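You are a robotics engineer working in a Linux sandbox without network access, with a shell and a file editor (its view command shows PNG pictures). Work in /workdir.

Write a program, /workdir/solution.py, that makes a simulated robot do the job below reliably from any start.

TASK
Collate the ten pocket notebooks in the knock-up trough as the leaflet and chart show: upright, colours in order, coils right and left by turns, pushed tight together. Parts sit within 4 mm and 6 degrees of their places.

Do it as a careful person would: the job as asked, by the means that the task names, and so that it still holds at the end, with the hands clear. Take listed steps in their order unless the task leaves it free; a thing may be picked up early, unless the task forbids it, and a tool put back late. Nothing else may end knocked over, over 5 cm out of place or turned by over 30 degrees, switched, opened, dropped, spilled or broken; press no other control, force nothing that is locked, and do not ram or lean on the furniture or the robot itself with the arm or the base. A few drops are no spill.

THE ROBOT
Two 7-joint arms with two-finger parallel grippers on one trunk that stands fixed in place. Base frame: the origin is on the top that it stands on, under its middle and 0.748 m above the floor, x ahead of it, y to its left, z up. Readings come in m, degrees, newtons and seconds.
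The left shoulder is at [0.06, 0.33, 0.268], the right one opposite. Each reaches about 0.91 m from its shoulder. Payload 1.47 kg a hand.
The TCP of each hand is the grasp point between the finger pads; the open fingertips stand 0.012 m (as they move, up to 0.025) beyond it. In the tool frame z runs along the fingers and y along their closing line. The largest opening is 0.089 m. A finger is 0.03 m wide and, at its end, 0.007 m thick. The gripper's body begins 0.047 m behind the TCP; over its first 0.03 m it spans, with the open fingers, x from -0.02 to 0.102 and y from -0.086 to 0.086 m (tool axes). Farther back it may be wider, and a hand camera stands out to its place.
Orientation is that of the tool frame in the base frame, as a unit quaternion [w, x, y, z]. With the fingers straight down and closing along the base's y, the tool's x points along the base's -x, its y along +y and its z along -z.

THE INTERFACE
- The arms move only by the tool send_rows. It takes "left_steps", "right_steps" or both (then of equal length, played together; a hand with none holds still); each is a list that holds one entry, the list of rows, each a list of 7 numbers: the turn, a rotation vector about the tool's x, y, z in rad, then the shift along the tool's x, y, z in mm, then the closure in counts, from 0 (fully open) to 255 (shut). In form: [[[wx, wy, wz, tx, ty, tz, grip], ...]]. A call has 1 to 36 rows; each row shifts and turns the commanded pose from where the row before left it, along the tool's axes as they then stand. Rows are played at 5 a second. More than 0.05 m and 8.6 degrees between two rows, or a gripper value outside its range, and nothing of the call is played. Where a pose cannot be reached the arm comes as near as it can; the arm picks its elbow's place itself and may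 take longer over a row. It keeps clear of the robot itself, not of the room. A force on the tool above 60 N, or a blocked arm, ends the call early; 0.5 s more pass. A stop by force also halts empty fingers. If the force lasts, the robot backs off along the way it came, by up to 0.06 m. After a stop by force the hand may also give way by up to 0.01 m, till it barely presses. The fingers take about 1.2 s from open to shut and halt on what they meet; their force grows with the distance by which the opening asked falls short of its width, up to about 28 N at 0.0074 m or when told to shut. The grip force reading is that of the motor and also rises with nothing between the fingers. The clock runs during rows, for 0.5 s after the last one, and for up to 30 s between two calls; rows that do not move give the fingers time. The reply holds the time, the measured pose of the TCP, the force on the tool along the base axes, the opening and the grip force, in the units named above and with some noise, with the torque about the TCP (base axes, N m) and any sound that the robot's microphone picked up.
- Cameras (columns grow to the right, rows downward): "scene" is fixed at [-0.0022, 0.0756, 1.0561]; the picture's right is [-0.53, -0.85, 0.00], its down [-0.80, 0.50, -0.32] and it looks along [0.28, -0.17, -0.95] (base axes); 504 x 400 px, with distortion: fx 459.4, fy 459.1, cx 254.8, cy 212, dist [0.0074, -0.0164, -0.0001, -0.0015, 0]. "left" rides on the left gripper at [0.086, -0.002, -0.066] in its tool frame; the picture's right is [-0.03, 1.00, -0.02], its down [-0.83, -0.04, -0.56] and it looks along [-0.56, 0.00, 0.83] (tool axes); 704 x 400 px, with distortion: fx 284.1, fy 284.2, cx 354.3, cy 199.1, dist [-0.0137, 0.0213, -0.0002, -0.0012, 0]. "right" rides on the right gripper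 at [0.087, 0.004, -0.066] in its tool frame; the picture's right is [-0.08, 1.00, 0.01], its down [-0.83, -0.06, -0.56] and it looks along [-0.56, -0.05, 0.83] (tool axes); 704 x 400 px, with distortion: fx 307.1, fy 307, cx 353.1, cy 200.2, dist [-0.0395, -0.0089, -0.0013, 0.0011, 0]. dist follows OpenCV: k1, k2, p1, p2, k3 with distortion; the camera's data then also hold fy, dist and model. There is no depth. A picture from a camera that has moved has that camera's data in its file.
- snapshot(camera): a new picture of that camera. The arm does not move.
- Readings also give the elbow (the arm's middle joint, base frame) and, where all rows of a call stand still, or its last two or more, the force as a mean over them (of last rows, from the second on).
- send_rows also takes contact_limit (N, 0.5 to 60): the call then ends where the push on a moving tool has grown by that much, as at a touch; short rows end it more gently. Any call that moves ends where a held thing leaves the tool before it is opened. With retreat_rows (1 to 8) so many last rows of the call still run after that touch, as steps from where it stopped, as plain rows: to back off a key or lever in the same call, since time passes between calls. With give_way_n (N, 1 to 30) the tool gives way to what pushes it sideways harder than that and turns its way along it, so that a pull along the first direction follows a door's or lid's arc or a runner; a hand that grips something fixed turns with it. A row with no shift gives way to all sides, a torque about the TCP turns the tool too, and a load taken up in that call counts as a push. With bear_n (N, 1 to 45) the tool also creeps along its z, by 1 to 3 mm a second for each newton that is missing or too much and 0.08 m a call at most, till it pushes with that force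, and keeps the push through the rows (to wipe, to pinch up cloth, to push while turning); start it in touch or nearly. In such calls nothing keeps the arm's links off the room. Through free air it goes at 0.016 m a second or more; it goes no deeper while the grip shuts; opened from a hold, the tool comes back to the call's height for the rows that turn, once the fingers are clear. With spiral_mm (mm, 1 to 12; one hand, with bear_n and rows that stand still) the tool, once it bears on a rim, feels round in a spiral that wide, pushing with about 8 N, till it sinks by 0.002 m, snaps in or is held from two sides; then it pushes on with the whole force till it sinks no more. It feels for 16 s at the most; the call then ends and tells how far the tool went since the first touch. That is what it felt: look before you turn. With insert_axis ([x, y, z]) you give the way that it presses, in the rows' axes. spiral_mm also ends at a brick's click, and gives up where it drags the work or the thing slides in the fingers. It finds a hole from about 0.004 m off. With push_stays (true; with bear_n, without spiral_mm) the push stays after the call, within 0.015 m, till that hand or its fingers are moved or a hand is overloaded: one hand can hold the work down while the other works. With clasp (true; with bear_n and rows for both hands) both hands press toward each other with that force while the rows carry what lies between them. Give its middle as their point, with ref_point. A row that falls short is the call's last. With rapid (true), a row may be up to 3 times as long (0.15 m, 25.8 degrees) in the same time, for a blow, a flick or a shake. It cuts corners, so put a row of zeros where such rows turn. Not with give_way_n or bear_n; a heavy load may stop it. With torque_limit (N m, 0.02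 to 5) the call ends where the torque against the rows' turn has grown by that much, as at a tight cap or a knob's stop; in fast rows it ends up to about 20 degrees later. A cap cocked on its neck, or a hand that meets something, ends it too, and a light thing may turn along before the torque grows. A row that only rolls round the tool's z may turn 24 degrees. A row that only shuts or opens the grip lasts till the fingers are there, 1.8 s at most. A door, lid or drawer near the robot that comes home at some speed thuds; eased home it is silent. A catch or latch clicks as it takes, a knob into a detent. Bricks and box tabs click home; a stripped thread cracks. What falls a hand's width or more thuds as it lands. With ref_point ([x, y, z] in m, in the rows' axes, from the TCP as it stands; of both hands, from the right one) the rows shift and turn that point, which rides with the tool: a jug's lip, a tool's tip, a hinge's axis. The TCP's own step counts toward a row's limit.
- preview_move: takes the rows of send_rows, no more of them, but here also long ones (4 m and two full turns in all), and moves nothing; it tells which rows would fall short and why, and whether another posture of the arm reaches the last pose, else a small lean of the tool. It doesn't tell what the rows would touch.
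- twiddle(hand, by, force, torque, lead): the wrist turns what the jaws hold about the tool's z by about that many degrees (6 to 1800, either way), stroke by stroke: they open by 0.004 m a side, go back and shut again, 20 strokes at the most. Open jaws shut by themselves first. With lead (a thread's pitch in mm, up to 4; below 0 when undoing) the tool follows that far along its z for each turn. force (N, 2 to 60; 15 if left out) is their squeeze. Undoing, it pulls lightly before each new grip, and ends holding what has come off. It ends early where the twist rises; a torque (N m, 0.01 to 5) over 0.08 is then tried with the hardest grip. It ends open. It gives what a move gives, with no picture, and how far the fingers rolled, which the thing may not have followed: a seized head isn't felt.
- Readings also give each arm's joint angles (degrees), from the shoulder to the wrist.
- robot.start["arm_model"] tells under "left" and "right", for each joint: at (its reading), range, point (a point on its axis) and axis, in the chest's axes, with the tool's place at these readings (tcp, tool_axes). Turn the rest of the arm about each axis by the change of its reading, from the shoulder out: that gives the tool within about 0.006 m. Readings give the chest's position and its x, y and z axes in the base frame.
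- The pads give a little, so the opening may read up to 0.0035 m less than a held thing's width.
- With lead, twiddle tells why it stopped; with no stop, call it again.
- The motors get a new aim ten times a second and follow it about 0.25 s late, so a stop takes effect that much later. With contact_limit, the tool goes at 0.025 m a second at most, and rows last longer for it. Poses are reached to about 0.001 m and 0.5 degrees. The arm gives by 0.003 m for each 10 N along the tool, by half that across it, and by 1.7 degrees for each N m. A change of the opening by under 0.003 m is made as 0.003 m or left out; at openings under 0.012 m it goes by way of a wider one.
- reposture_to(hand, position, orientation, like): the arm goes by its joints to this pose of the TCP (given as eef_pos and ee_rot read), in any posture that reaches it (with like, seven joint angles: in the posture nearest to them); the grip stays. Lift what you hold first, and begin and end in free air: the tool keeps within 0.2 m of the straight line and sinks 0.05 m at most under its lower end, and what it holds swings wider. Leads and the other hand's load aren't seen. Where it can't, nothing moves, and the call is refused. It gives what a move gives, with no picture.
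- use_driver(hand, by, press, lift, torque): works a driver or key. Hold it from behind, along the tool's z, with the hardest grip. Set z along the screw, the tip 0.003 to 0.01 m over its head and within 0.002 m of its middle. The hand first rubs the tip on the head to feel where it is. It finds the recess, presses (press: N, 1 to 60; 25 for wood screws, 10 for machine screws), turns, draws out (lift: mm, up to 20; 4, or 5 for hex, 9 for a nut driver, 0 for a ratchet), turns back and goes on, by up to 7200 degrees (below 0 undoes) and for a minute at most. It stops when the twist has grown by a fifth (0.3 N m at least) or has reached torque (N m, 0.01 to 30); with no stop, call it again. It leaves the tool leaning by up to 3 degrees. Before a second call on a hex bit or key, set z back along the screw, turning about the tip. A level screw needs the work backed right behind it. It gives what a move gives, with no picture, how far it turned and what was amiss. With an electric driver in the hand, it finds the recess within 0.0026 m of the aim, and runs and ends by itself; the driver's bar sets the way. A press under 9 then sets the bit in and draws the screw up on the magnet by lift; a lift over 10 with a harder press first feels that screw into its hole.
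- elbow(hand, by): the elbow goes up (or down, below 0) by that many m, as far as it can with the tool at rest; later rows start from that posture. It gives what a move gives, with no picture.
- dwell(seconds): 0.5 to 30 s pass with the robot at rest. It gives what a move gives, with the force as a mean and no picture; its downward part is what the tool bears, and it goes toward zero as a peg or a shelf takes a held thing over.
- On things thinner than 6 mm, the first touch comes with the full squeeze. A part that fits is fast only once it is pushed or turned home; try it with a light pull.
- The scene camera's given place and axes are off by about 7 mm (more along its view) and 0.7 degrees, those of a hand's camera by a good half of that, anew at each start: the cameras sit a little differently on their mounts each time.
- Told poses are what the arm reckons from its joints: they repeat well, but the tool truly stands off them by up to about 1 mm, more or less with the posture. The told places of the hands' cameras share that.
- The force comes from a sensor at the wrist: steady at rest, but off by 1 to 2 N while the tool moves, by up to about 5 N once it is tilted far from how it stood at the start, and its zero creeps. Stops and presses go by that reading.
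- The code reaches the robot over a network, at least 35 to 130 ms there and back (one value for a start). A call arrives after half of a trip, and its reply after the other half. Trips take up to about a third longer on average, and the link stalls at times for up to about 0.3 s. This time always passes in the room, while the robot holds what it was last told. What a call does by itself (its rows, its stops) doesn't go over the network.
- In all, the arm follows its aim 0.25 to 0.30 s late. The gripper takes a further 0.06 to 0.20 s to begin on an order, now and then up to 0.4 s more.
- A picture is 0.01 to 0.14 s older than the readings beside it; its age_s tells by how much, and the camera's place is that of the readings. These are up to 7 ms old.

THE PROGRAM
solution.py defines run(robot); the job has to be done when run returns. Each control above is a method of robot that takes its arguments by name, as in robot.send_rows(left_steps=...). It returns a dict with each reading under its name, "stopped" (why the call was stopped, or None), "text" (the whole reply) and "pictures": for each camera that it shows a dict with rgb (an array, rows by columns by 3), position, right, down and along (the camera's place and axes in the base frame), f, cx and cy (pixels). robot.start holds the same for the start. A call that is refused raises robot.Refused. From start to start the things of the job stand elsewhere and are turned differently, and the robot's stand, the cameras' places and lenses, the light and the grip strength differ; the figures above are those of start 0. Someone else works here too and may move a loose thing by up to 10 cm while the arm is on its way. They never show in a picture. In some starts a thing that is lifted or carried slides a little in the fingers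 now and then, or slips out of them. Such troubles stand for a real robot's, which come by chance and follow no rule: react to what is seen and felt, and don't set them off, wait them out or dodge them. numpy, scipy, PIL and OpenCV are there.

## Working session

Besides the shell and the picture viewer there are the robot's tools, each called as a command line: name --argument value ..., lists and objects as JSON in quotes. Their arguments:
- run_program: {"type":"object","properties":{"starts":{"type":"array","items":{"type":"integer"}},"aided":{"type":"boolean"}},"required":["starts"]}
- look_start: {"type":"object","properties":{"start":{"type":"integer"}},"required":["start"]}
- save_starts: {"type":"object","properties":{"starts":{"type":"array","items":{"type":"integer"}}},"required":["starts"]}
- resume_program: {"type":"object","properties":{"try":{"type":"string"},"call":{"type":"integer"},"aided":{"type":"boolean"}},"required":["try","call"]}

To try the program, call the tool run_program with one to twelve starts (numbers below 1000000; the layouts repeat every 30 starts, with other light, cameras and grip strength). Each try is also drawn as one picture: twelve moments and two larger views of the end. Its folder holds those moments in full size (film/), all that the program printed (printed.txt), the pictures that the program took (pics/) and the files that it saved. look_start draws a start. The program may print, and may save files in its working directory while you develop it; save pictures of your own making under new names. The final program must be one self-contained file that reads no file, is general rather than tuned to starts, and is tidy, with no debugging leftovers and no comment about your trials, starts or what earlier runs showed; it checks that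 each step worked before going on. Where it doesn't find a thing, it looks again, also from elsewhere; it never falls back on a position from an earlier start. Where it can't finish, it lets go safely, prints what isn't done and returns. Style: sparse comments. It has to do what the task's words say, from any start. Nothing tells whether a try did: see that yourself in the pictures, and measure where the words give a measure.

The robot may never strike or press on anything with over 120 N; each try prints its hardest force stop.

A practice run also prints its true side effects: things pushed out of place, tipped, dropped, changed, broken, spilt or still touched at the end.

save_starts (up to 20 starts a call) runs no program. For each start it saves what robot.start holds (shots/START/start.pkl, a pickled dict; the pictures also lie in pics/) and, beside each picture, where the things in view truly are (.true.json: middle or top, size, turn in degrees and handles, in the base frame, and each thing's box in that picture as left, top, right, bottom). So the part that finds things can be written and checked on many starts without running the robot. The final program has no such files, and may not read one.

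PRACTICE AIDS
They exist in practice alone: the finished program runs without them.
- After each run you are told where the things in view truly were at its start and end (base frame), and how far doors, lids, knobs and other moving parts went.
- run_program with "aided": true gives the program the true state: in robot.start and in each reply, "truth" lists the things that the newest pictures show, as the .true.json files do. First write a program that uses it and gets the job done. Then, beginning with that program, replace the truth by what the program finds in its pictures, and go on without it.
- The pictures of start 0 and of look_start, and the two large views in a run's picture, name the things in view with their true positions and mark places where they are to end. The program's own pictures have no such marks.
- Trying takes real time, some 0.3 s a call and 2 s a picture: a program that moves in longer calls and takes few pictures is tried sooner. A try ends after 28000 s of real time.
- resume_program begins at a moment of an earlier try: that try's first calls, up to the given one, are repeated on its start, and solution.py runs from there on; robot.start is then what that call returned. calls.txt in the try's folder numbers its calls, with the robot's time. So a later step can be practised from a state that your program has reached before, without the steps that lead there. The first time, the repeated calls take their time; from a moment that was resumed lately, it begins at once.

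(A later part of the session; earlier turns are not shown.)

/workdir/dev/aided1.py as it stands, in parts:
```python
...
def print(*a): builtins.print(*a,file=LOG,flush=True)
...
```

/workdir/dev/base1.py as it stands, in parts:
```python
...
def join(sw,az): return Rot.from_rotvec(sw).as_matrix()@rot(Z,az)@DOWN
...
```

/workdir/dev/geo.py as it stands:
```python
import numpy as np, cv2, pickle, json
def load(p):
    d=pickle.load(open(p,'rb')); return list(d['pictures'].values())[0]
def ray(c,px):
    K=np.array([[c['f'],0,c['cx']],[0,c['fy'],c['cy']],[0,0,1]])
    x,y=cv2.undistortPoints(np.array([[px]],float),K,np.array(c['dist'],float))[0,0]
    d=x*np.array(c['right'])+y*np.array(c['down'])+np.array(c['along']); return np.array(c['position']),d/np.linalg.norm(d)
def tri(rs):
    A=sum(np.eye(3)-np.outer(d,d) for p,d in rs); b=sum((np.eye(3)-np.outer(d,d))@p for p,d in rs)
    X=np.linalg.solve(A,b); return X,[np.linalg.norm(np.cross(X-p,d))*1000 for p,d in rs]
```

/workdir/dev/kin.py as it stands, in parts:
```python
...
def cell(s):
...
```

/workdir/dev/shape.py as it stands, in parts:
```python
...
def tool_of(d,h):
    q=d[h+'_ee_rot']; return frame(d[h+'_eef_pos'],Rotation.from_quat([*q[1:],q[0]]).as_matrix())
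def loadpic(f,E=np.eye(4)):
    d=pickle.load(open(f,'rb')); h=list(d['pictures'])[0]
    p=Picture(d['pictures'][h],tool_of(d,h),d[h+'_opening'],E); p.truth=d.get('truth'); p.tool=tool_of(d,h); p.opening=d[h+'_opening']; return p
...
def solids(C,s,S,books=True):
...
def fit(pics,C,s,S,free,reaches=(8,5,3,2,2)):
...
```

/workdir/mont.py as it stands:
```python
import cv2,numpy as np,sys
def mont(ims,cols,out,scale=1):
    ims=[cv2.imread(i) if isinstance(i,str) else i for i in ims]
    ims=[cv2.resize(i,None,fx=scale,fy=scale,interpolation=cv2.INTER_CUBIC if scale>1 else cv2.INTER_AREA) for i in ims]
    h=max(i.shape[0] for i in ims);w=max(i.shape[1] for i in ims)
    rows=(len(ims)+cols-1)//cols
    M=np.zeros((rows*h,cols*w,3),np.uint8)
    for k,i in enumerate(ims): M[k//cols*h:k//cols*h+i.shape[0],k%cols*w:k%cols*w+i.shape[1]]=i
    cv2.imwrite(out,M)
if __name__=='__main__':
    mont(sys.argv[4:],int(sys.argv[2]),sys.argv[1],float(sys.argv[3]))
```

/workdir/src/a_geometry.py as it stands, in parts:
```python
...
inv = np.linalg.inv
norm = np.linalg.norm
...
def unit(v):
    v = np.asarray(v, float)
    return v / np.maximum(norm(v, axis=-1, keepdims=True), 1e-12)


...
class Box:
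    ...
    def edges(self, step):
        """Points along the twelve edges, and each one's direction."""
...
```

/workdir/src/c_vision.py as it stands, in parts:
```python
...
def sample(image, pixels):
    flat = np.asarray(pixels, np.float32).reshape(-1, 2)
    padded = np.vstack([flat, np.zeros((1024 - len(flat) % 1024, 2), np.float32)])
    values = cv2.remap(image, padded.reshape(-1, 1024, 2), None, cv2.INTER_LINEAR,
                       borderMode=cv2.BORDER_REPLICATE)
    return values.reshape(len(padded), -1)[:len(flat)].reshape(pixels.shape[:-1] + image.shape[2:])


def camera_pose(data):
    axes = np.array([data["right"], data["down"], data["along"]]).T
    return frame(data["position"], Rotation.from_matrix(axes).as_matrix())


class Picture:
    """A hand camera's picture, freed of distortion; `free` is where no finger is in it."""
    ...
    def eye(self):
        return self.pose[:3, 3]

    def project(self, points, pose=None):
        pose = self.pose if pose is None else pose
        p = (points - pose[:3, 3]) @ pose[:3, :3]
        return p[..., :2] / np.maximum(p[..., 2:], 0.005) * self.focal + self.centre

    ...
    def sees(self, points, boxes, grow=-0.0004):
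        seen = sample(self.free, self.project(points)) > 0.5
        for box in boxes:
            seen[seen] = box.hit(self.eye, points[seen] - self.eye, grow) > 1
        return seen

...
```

View /workdir/v/a.jpg

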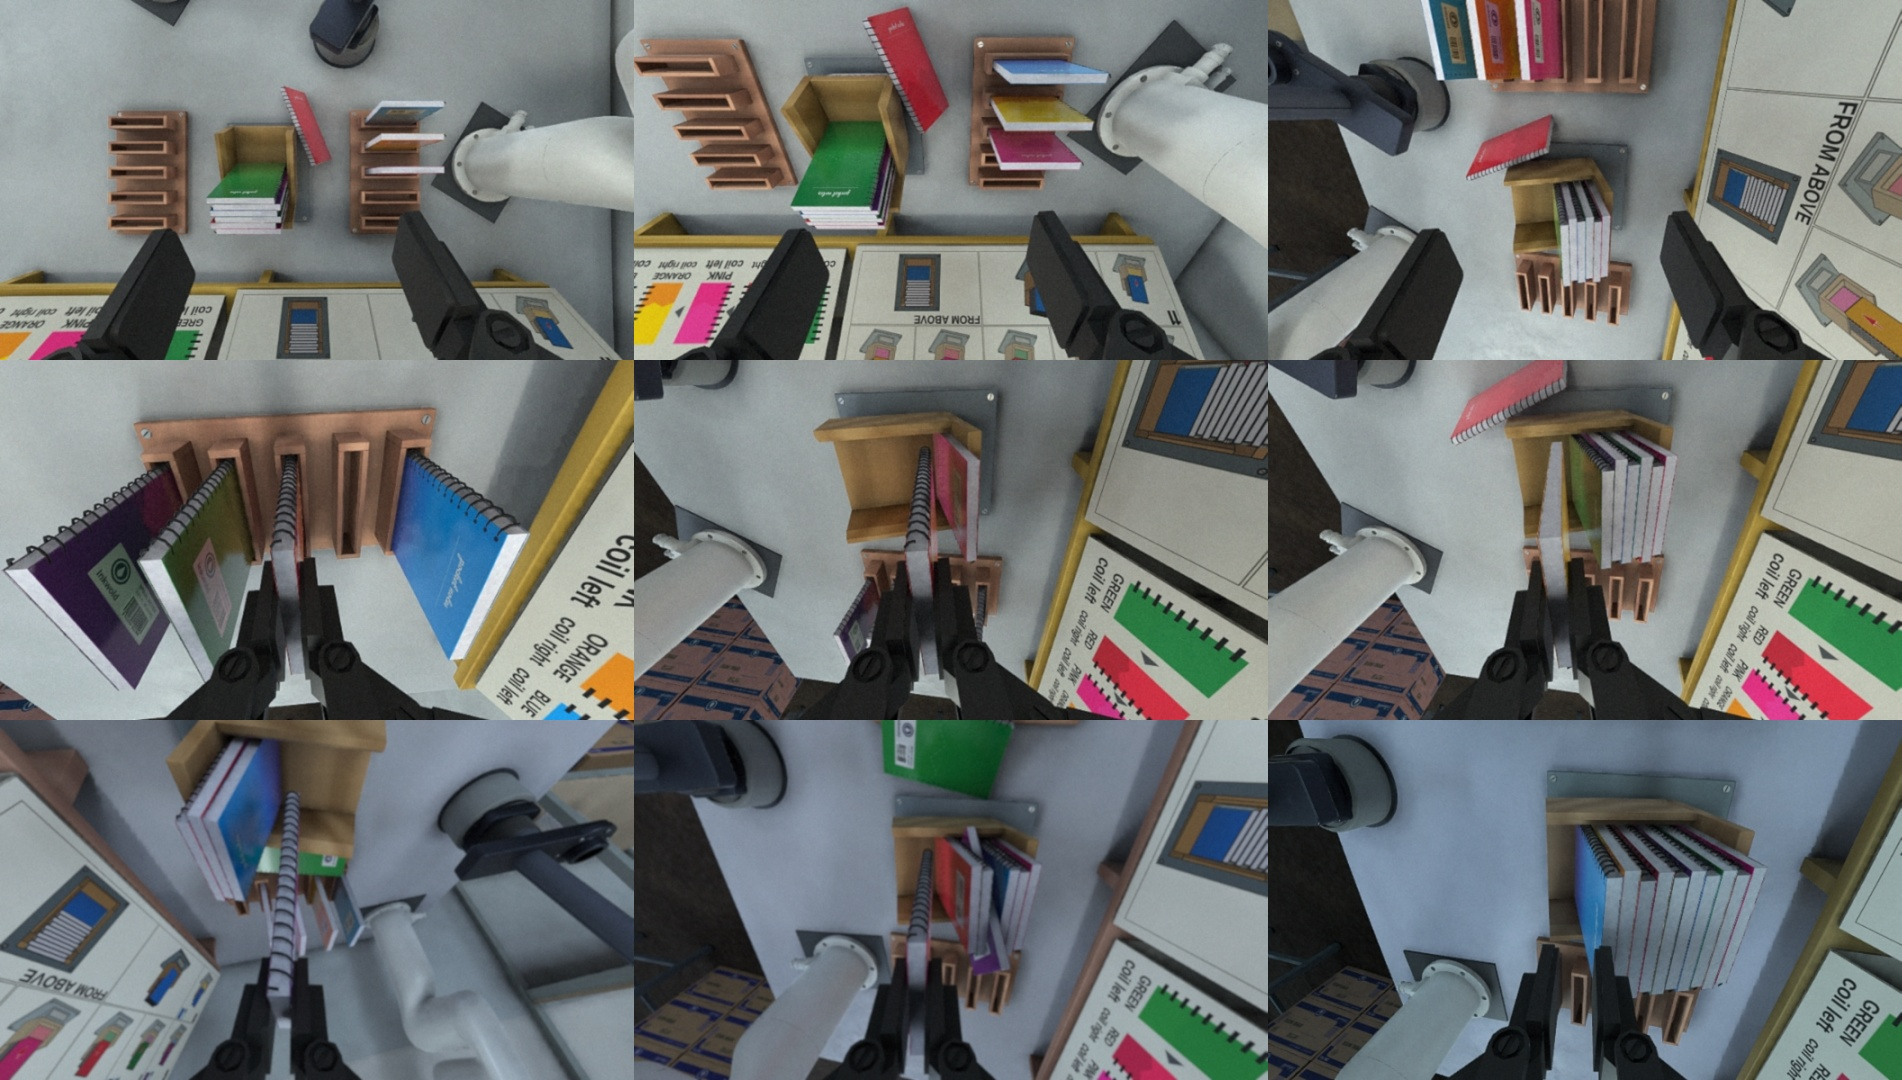

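```bash
cd /workdir; python3 - <<'E'
s=open('dev/shape.py').read()
a=s.index("def loadpic"); b=s.index("S0=")
s=s[:a]+'''def loadpic(f,E=np.eye(4),opening=0.0887):
    import re
    d=pickle.load(open(f,'rb')); h=list(d['pictures'])[0]
    st=pickle.load(open('/workdir/shots/%s/start.pkl'%re.search(r'start(\\d+)',f)[1],'rb'))
    tool=camera_pose(d['pictures'][h])@inv(camera_pose(st['pictures'][h]))@tool_of(st,h)
    p=Picture(d['pictures'][h],tool,opening,E); p.truth=d.get('truth'); p.tool=tool; return p
'''+s[b:]
open('dev/shape.py','w').write(s)
E
python3 -c "
import pickle;d=pickle.load(open('runs/007_start3/right0.pkl','rb'));print(list(d),d['text'][:200])"
sed -i 's/return values.reshape(len(padded), -1)\[:len(flat)\]/return values.reshape(len(padded), -1)[:len(flat)]/' src/c_vision.py; time python3 dev/shape.py
```

```text
['stopped', 'text', 'taken', 'truth', 'pictures'] taken
007_start3 1.035 [ 1.5  2.1 -2.2  0.7 -2.2  1.9  0.1  0.2  0.5  2.1] 0.34
007_start1 0.935 [-5.9  4.   1.2 -5.   3.9 -3.1 -0.2 -0.5  1.1  5.3] 0.37
007_start9 1.066 [ 0.2 -2.3 -5.6 -4.7  2.8  6.1 -0.   0.4 -2.9  1.6] 0.39
007_start6 1.027 [ 4.5 -1.8  3.7 -0.9 -1.5  0.7  0.2  0.2  0.2  2.1] 0.33
{'ra': (90.5, 3.5), 'rb': (60.9, 0.4), 'zt': (-5.7, 1.6), 'rz': (-4.9, 1.9), 'sa': (8.0, 0.3), 'sb': (44.8, 1.3), 'sh': (32.6, 1.0), 'pa': (86.4, 0.4), 'pb': (70.8, 0.1), 'pz': (-6.4, 0.9), 'pu': (-0.5, 1.8), 'u0': (28.2, 1.6), 'z0': (12.9, 1.2), 'wi': (41.3, 0.1), 'wo': (51.1, 0.0), 'L': (104.2, 0.3), 'hw': (52.2, 0.0), 'hc': (43.9, 0.3), 'wc': (48.5, 2.4), 'hb': (97.4, 0.6), 'tb': (10.0, 4.3), 'ft': (9.5, 0.2), 'nb': (36.2, 0.2), 'tilt': (20.3, 0.1)}
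007_start3 1.035 [ 1.5  2.5 -2.4  2.1 -2.   1.8  0.2  0.3  0.4  2.3] 0.28
007_start1 0.935 [-6.3  4.6  1.6 -2.7  4.7 -2.   0.2 -0.4  0.5  5.1] 0.32
007_start9 1.066 [ 0.2 -2.3 -5.7 -4.7  2.9  6.4 -0.   0.4 -2.7  1.4] 0.37
007_start6 1.027 [ 4.5 -1.7  3.7 -0.7 -1.4  0.4  0.2  0.2  0.4  2.3] 0.32
{'ra': (90.1, 1.4), 'rb': (61.0, 0.4), 'zt': (-5.1, 1.5), 'rz': (-4.6, 1.9), 'sa': (8.0, 0.2), 'sb': (43.7, 1.9), 'sh': (32.1, 0.8), 'pa': (86.1, 0.1), 'pb': (70.8, 0.1), 'pz': (-6.2, 0.4), 'pu': (-1.6, 1.6), 'u0': (27.5, 1.7), 'z0': (13.0, 1.2), 'wi': (41.3, 0.0), 'wo': (51.1, 0.1), 'L': (104.2, 0.1), 'hw': (52.3, 0.2), 'hc': (43.9, 0.6), 'wc': (51.1, 0.1), 'hb': (97.6, 0.3), 'tb': (10.1, 0.1), 'ft': (9.1, 0.0), 'nb': (36.2, 0.2), 'tilt': (20.3, 0.1)}
real	0m22.999s
user	0m37.763s
sys	0m0.172s
```

View /workdir/v/a.jpg

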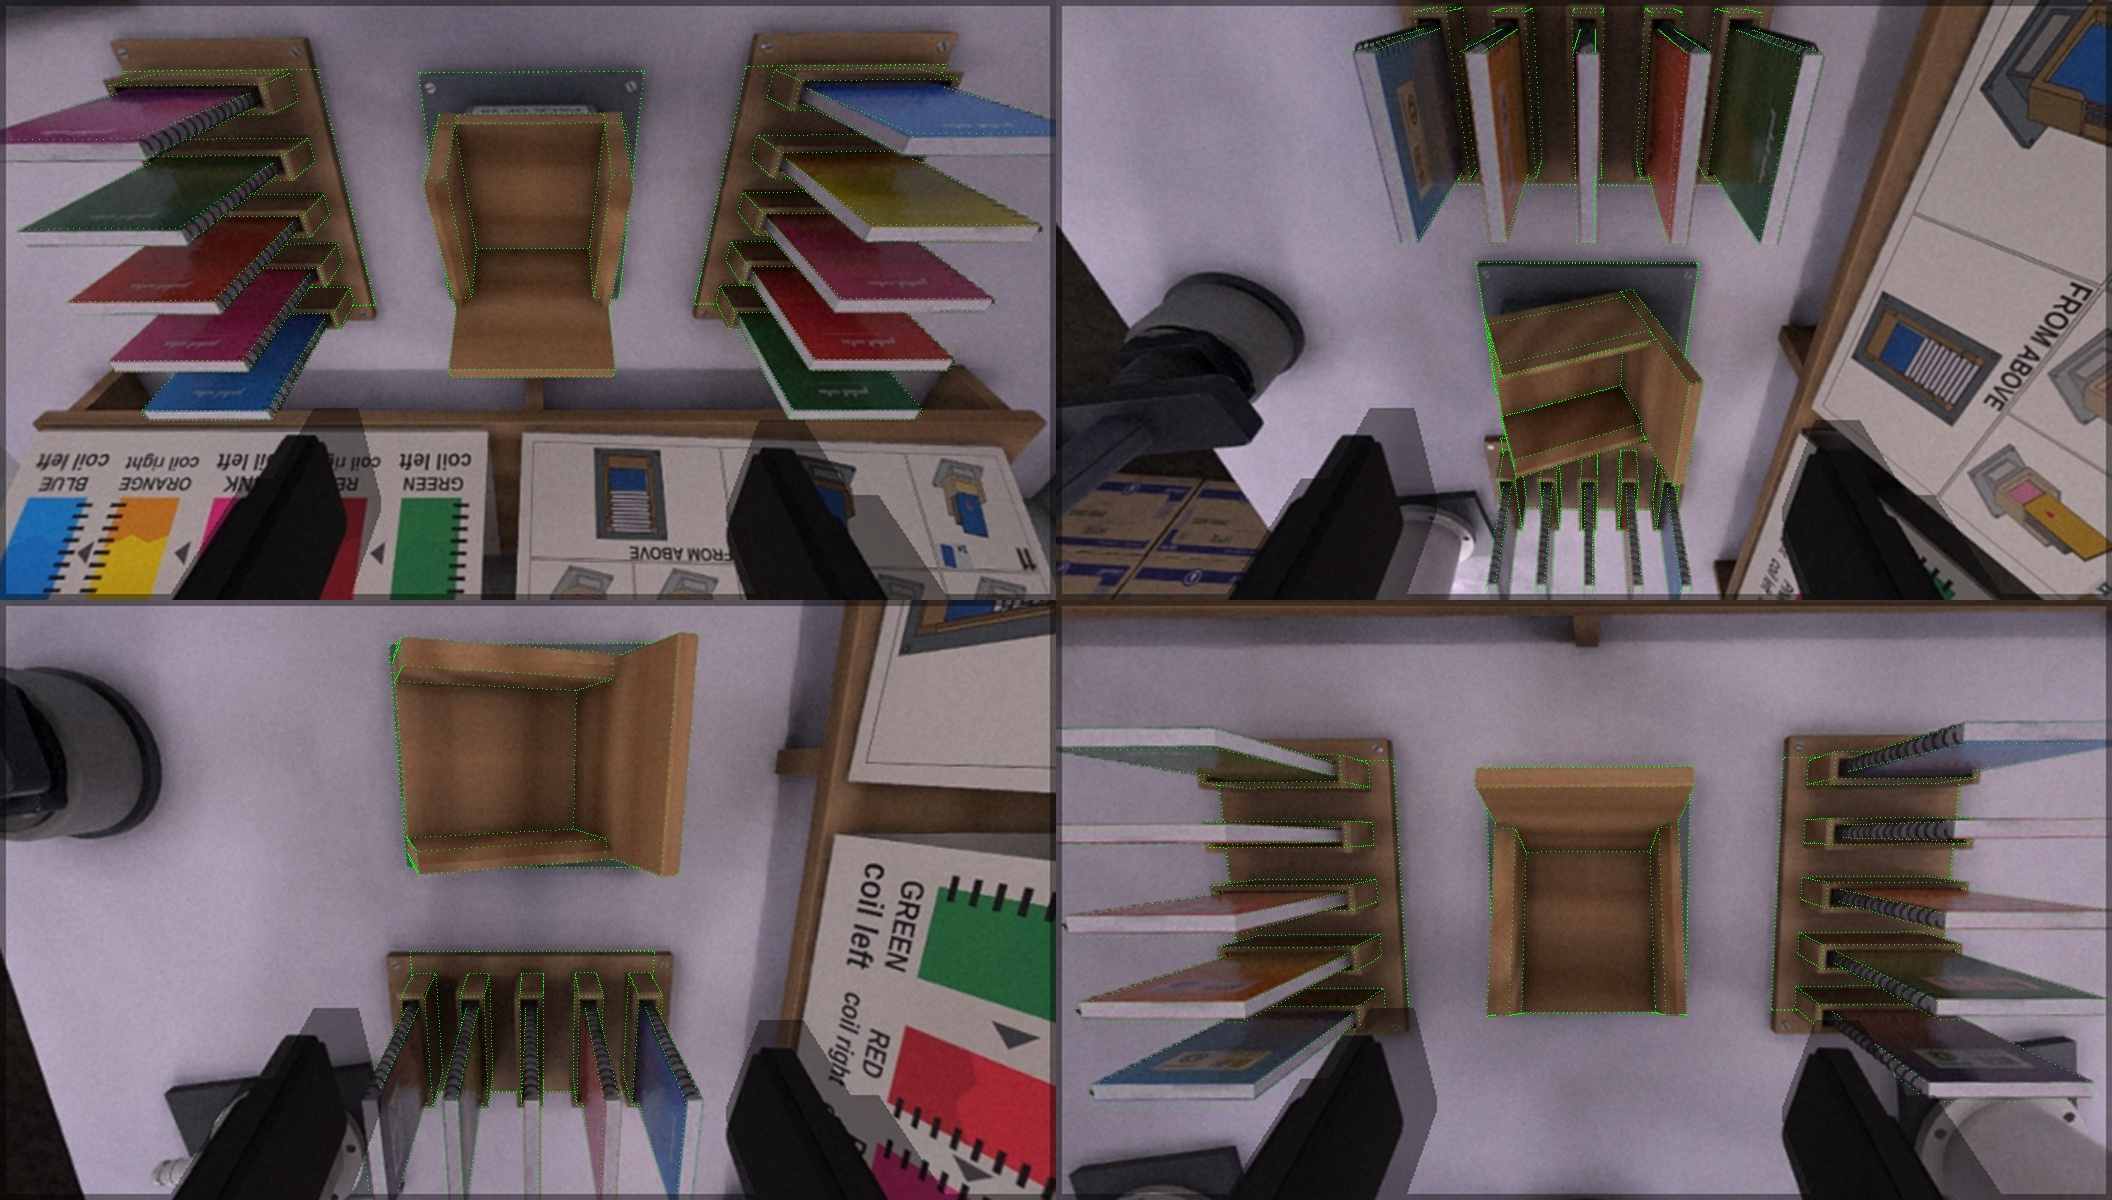

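```bash
cd /workdir; cat > dev/shape2.py <<'E'
import sys; sys.path.insert(0,'dev')
from shape import *
np.set_printoptions(suppress=True,precision=1,linewidth=200)
S=dict(ra=106,rb=61,zt=-11,rz=-3.5,sa=8,sb=45,sh=32,pa=86,pb=70.8,pz=-6.2,pu=-1,u0=28,z0=13,wi=41.3,wo=51.1,L=104.2,hw=52.3,hc=43.9,wc=46.2,hb=97.6,tb=10,ft=9.5,nb=36.2,tilt=20)
free=[k for k in S if k not in('wc',)]
A=[];ss=[]
for run in ['007_start%d'%i for i in (0,1,2,3,4,5,6,7,8,9,10,14)]+['006_start12','006_start25','005_start13','005_start11']:
    C,s=pickle.load(open(f'runs/{run}/cell.pkl','rb'))
    pics=[loadpic(f'runs/{run}/right{i}.pkl') for i in range(6)]
    (E,C2,s2,S2),x0,e=fit(pics,C,s,S,[],(8,5,3))
    for p in pics: p.told=p.told@E
    (E,C2,s2,S2),x,e=fit(pics,C2,s,S,free,(3,2,2))
    print(run,round(s,3),(x0[:10]+x[:10])*1000,round(e,2),np.array([S2[k] for k in ('u0','z0','pu','pz','zt')])); A.append(list(S2.values())); ss.append(s)
A=np.array(A); ss=np.array(ss)
for k,a in zip(S,A.T):
    c=np.polyfit(ss-1,a,1); print(k,'%.1f slope %.1f sd %.2f'%(c[1],c[0],np.std(a-np.polyval(c,ss-1))),end='; ')
E
export OMP_NUM_THREADS=1 OPENBLAS_NUM_THREADS=1; time python3 dev/shape2.py
```

```text
007_start0 1.022 [ 2.7 -1.  -4.6 -1.  -0.7  4.   0.7  0.6  0.2  2.1] 0.34 [27.6 12.2 -1.5 -6.4 -5.9]
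007_start1 0.935 [-6.4  4.3  1.4 -4.1  4.8 -1.6  0.  -0.5  1.   4.8] 0.3 [27.7 12.8 -1.5 -6.7 -6.9]
007_start2 0.949 [ -4.4  -2.6  -0.2  -7.2   4.9 -13.2  -0.2   0.4   1.    2.2] 0.34 [27.4 12.7 -2.  -6.8 -5.9]
007_start3 1.035 [ 1.6  2.3 -2.9  0.9 -2.2  1.9 -0.   0.2  1.1  2. ] 0.33 [27.4 12.1 -1.8 -6.8 -5.7]
007_start4 0.998 [ 3.8 -0.3 11.  -4.   0.1  0.3  0.3 -0.1  0.4  0.8] 0.38 [ 27.6  12.4  -0.8 -10.7  -6. ]
007_start5 0.985 [-0.8 -2.6  1.7 -0.1 -4.6  3.1  0.2 -0.5 -4.7 -1.2] 0.46 [30.2 16.9  1.2 -2.4 -2.6]
007_start6 1.027 [ 4.6 -2.2  3.6 -2.1 -1.7  1.   0.2  0.2  0.6  2. ] 0.33 [27.5 12.8 -1.3 -6.5 -4.7]
007_start7 0.988 [ 2.8  0.6 -5.6 -9.2 -4.   5.  -0.   0.3  4.8 -0. ] 0.45 [ 29.2   9.9   1.  -12.7  -7.4]
007_start8 1.023 [ 6.1  1.   4.5  3.4  1.8 -1.4 -0.2 -0.   1.8 -1.1] 0.28 [27.4 12.3 -1.8 -5.8 -6.4]
007_start9 1.066 [ 0.8 -1.9 -4.4 -2.2  0.1 13.8  0.5  0.5 -4.  -6.7] 0.46 [30.7 15.4 -0.1 -4.4 -2.9]
007_start10 1.002 [-0.4  0.7  2.9 -2.6  0.5 -2.4  0.4  1.2 -2.4  0.3] 0.34 [30.9 14.7  2.  -6.7 -1.7]
007_start14 1.0 [ 3.8  0.   1.1  7.5  0.8  2.6  1.1 -0.5 -2.4 -1. ] 0.37 [29.5 15.5  0.8 -3.6 -2.5]
006_start12 0.993 [ 0.4 -2.3  3.5 -0.7 -0.8  2.4  1.6 -0.4 -6.3 -0.3] 0.6 [29.5 15.5  1.2 -4.6 -3.8]
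006_start25 0.999 [ 0.2 -1.3  1.8  0.6 -1.6 -7.2  1.9  0.1  0.   2. ] 0.42 [27.6 11.1 -1.7 -7.6 -6.4]
005_start13 1.084 [ 0.2 -3.7  2.1  1.7 -6.1 -7.4  2.  -0.1 -4.8  0.9] 0.3 [29.3 16.4  0.2  0.3 -0.3]
005_start11 0.936 [  5.3  -0.9  -7.1  -7.4   4.3 -11.2   0.6   0.1   0.9  -3. ] 0.37 [27.4 12.7 -1.5 -6.8 -6.5]
ra 106.6 slope 0.9 sd 1.46; rb 61.1 slope 1.8 sd 0.52; zt -4.8 slope 27.7 sd 1.74; rz -4.1 slope 34.1 sd 2.07; sa 8.2 slope 2.4 sd 0.52; sb 45.6 slope 2.2 sd 0.31; sh 32.9 slope 3.2 sd 3.31; pa 86.1 slope 3.2 sd 0.55; pb 70.6 slope 2.3 sd 0.44; pz -6.2 slope 29.4 sd 2.66; pu -0.5 slope 4.3 sd 1.30; u0 28.5 slope 9.2 sd 1.21; z0 13.4 slope 14.0 sd 1.86; wi 41.2 slope 0.9 sd 0.13; wo 51.0 slope 0.2 sd 0.07; L 104.0 slope 5.4 sd 0.49; hw 52.5 slope 8.2 sd 0.39; hc 44.2 slope 9.6 sd 0.51; wc 46.2 slope -0.0 sd 0.00; hb 97.8 slope 9.4 sd 0.45; tb 10.0 slope -0.8 sd 0.26; ft 10.5 slope 13.8 sd 1.91; nb 36.3 slope -4.7 sd 0.35; tilt 20.2 slope -3.2 sd 0.17; 
real	0m41.461s
user	0m41.426s
sys	0m0.235s
```

```bash
cd /workdir; cat > dev/shape3.py <<'E'
import sys; sys.path.insert(0,'dev')
from shape import *
np.set_printoptions(suppress=True,precision=1,linewidth=200)
S=dict(ra=106,rb=61,zt=-11,rz=-5,sa=8,sb=45.6,sh=31,pa=86,pb=70.8,pz=-6.5,pu=-1.6,u0=27.5,z0=12.5,wi=41.2,wo=51.1,L=104.2,hw=52.3,hc=44,wc=46.2,hb=97.7,tb=10,ft=9.5,nb=36.2,tilt=20)
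D=[]
for run in ['007_start%d'%i for i in (0,1,2,3,6,8)]:
    C,s=pickle.load(open(f'runs/{run}/cell.pkl','rb'))
    pics=[loadpic(f'runs/{run}/right{i}.pkl') for i in range(6)]
    (E,C2,s2,S2),x0,e=fit(pics,C,s,S,[],(8,5,3,2)); print(x0*1000,round(e,2))
    pics+=[loadpic(f'runs/{run}/{n}.pkl',opening=0.03) for n in ('g5','g9')]
    for p in pics: p.pose=p.told@E
    D.append((pics[:6],C2,s))
def energy(S):
    tot=0
    for pics,C,s in D:
        bx=solids(C,s,S)
        pts,d=map(np.vstack,zip(*[b.edges(0.008) for b in bx if b.kind!='book']))
        for p in pics:
            m=p.sees(pts,bx); a=p.project(pts[m]); n=unit(p.project(pts[m]+.001*d[m])-a)[:,::-1]*[1,-1]
            tot+=np.minimum(norm(sample(p.tone,a+n*.7)-sample(p.tone,a-n*.7),axis=1),.6).sum()
    return tot
for k,r in dict(zt=np.arange(-16,-3,1.),rz=np.arange(-10,3,1.),sh=np.arange(24,42,1.),pz=np.arange(-10,2,1.),ft=np.arange(6,14,1.),sa=np.arange(6,11,.5)).items():
    e=np.array([energy({**S,k:v}) for v in r]); print(k,' '.join('%g:%d'%a for a in zip(r,e-e.min())))
E
export OMP_NUM_THREADS=1 OPENBLAS_NUM_THREADS=1; time python3 dev/shape3.py; python3 - <<'E'
import sys; sys.path.insert(0,'dev')
from geo import *
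from mont import mont
a=np.array(load('runs/007_start3/right2.pkl')['rgb'])[150:400,250:460,::-1]
b=np.array(load('runs/007_start8/g9.pkl')['rgb'])[0:250,270:620,::-1]
mont([a,b],2,'v/a.jpg',2.2)
E
```

```text
[ 2.5 -0.8 -4.7 -0.8 -0.6  4.5  0.8  0.5  0.   1.2 -0. ] 0.44
[-6.1  4.6  1.9 -2.8  4.1 -0.6  0.1 -0.4  1.   3.6 -0. ] 0.46
[ -4.4  -2.   -0.4  -5.8   4.9 -11.2  -0.2   0.5   1.3   0.4   0. ] 0.5
[ 1.5  2.3 -2.7  0.9 -2.1  2.3  0.   0.2  1.   1.8  0. ] 0.43
[ 4.5 -1.9  3.5 -1.6 -1.5  1.5  0.1  0.2  1.2  1.3 -0. ] 0.43
[ 5.9  0.9  4.8  3.2  2.2 -1.  -0.3 -0.   2.2 -1.6 -0. ] 0.43
zt -16:0 -15:3 -14:12 -13:32 -12:72 -11:136 -10:245 -9:394 -8:700 -7:821 -6:992 -5:498 -4:151
rz -10:236 -9:240 -8:324 -7:416 -6:475 -5:496 -4:391 -3:270 -2:155 -1:57 0:10 1:25 2:0
sh 24:0 25:70 26:107 27:160 28:255 29:355 30:440 31:496 32:454 33:397 34:318 35:212 36:126 37:75 38:100 39:106 40:96 41:78
pz -10:329 -9:314 -8:203 -7:197 -6:169 -5:146 -4:109 -3:80 -2:67 -1:46 0:23 1:0
ft 6:0 7:27 8:48 9:55 10:59 11:61 12:62 13:42
sa 6:24 6.5:164 7:388 7.5:655 8:776 8.5:662 9:355 9.5:56 10:0 10.5:98
real	0m18.518s
user	0m18.349s
sys	0m0.224s
```

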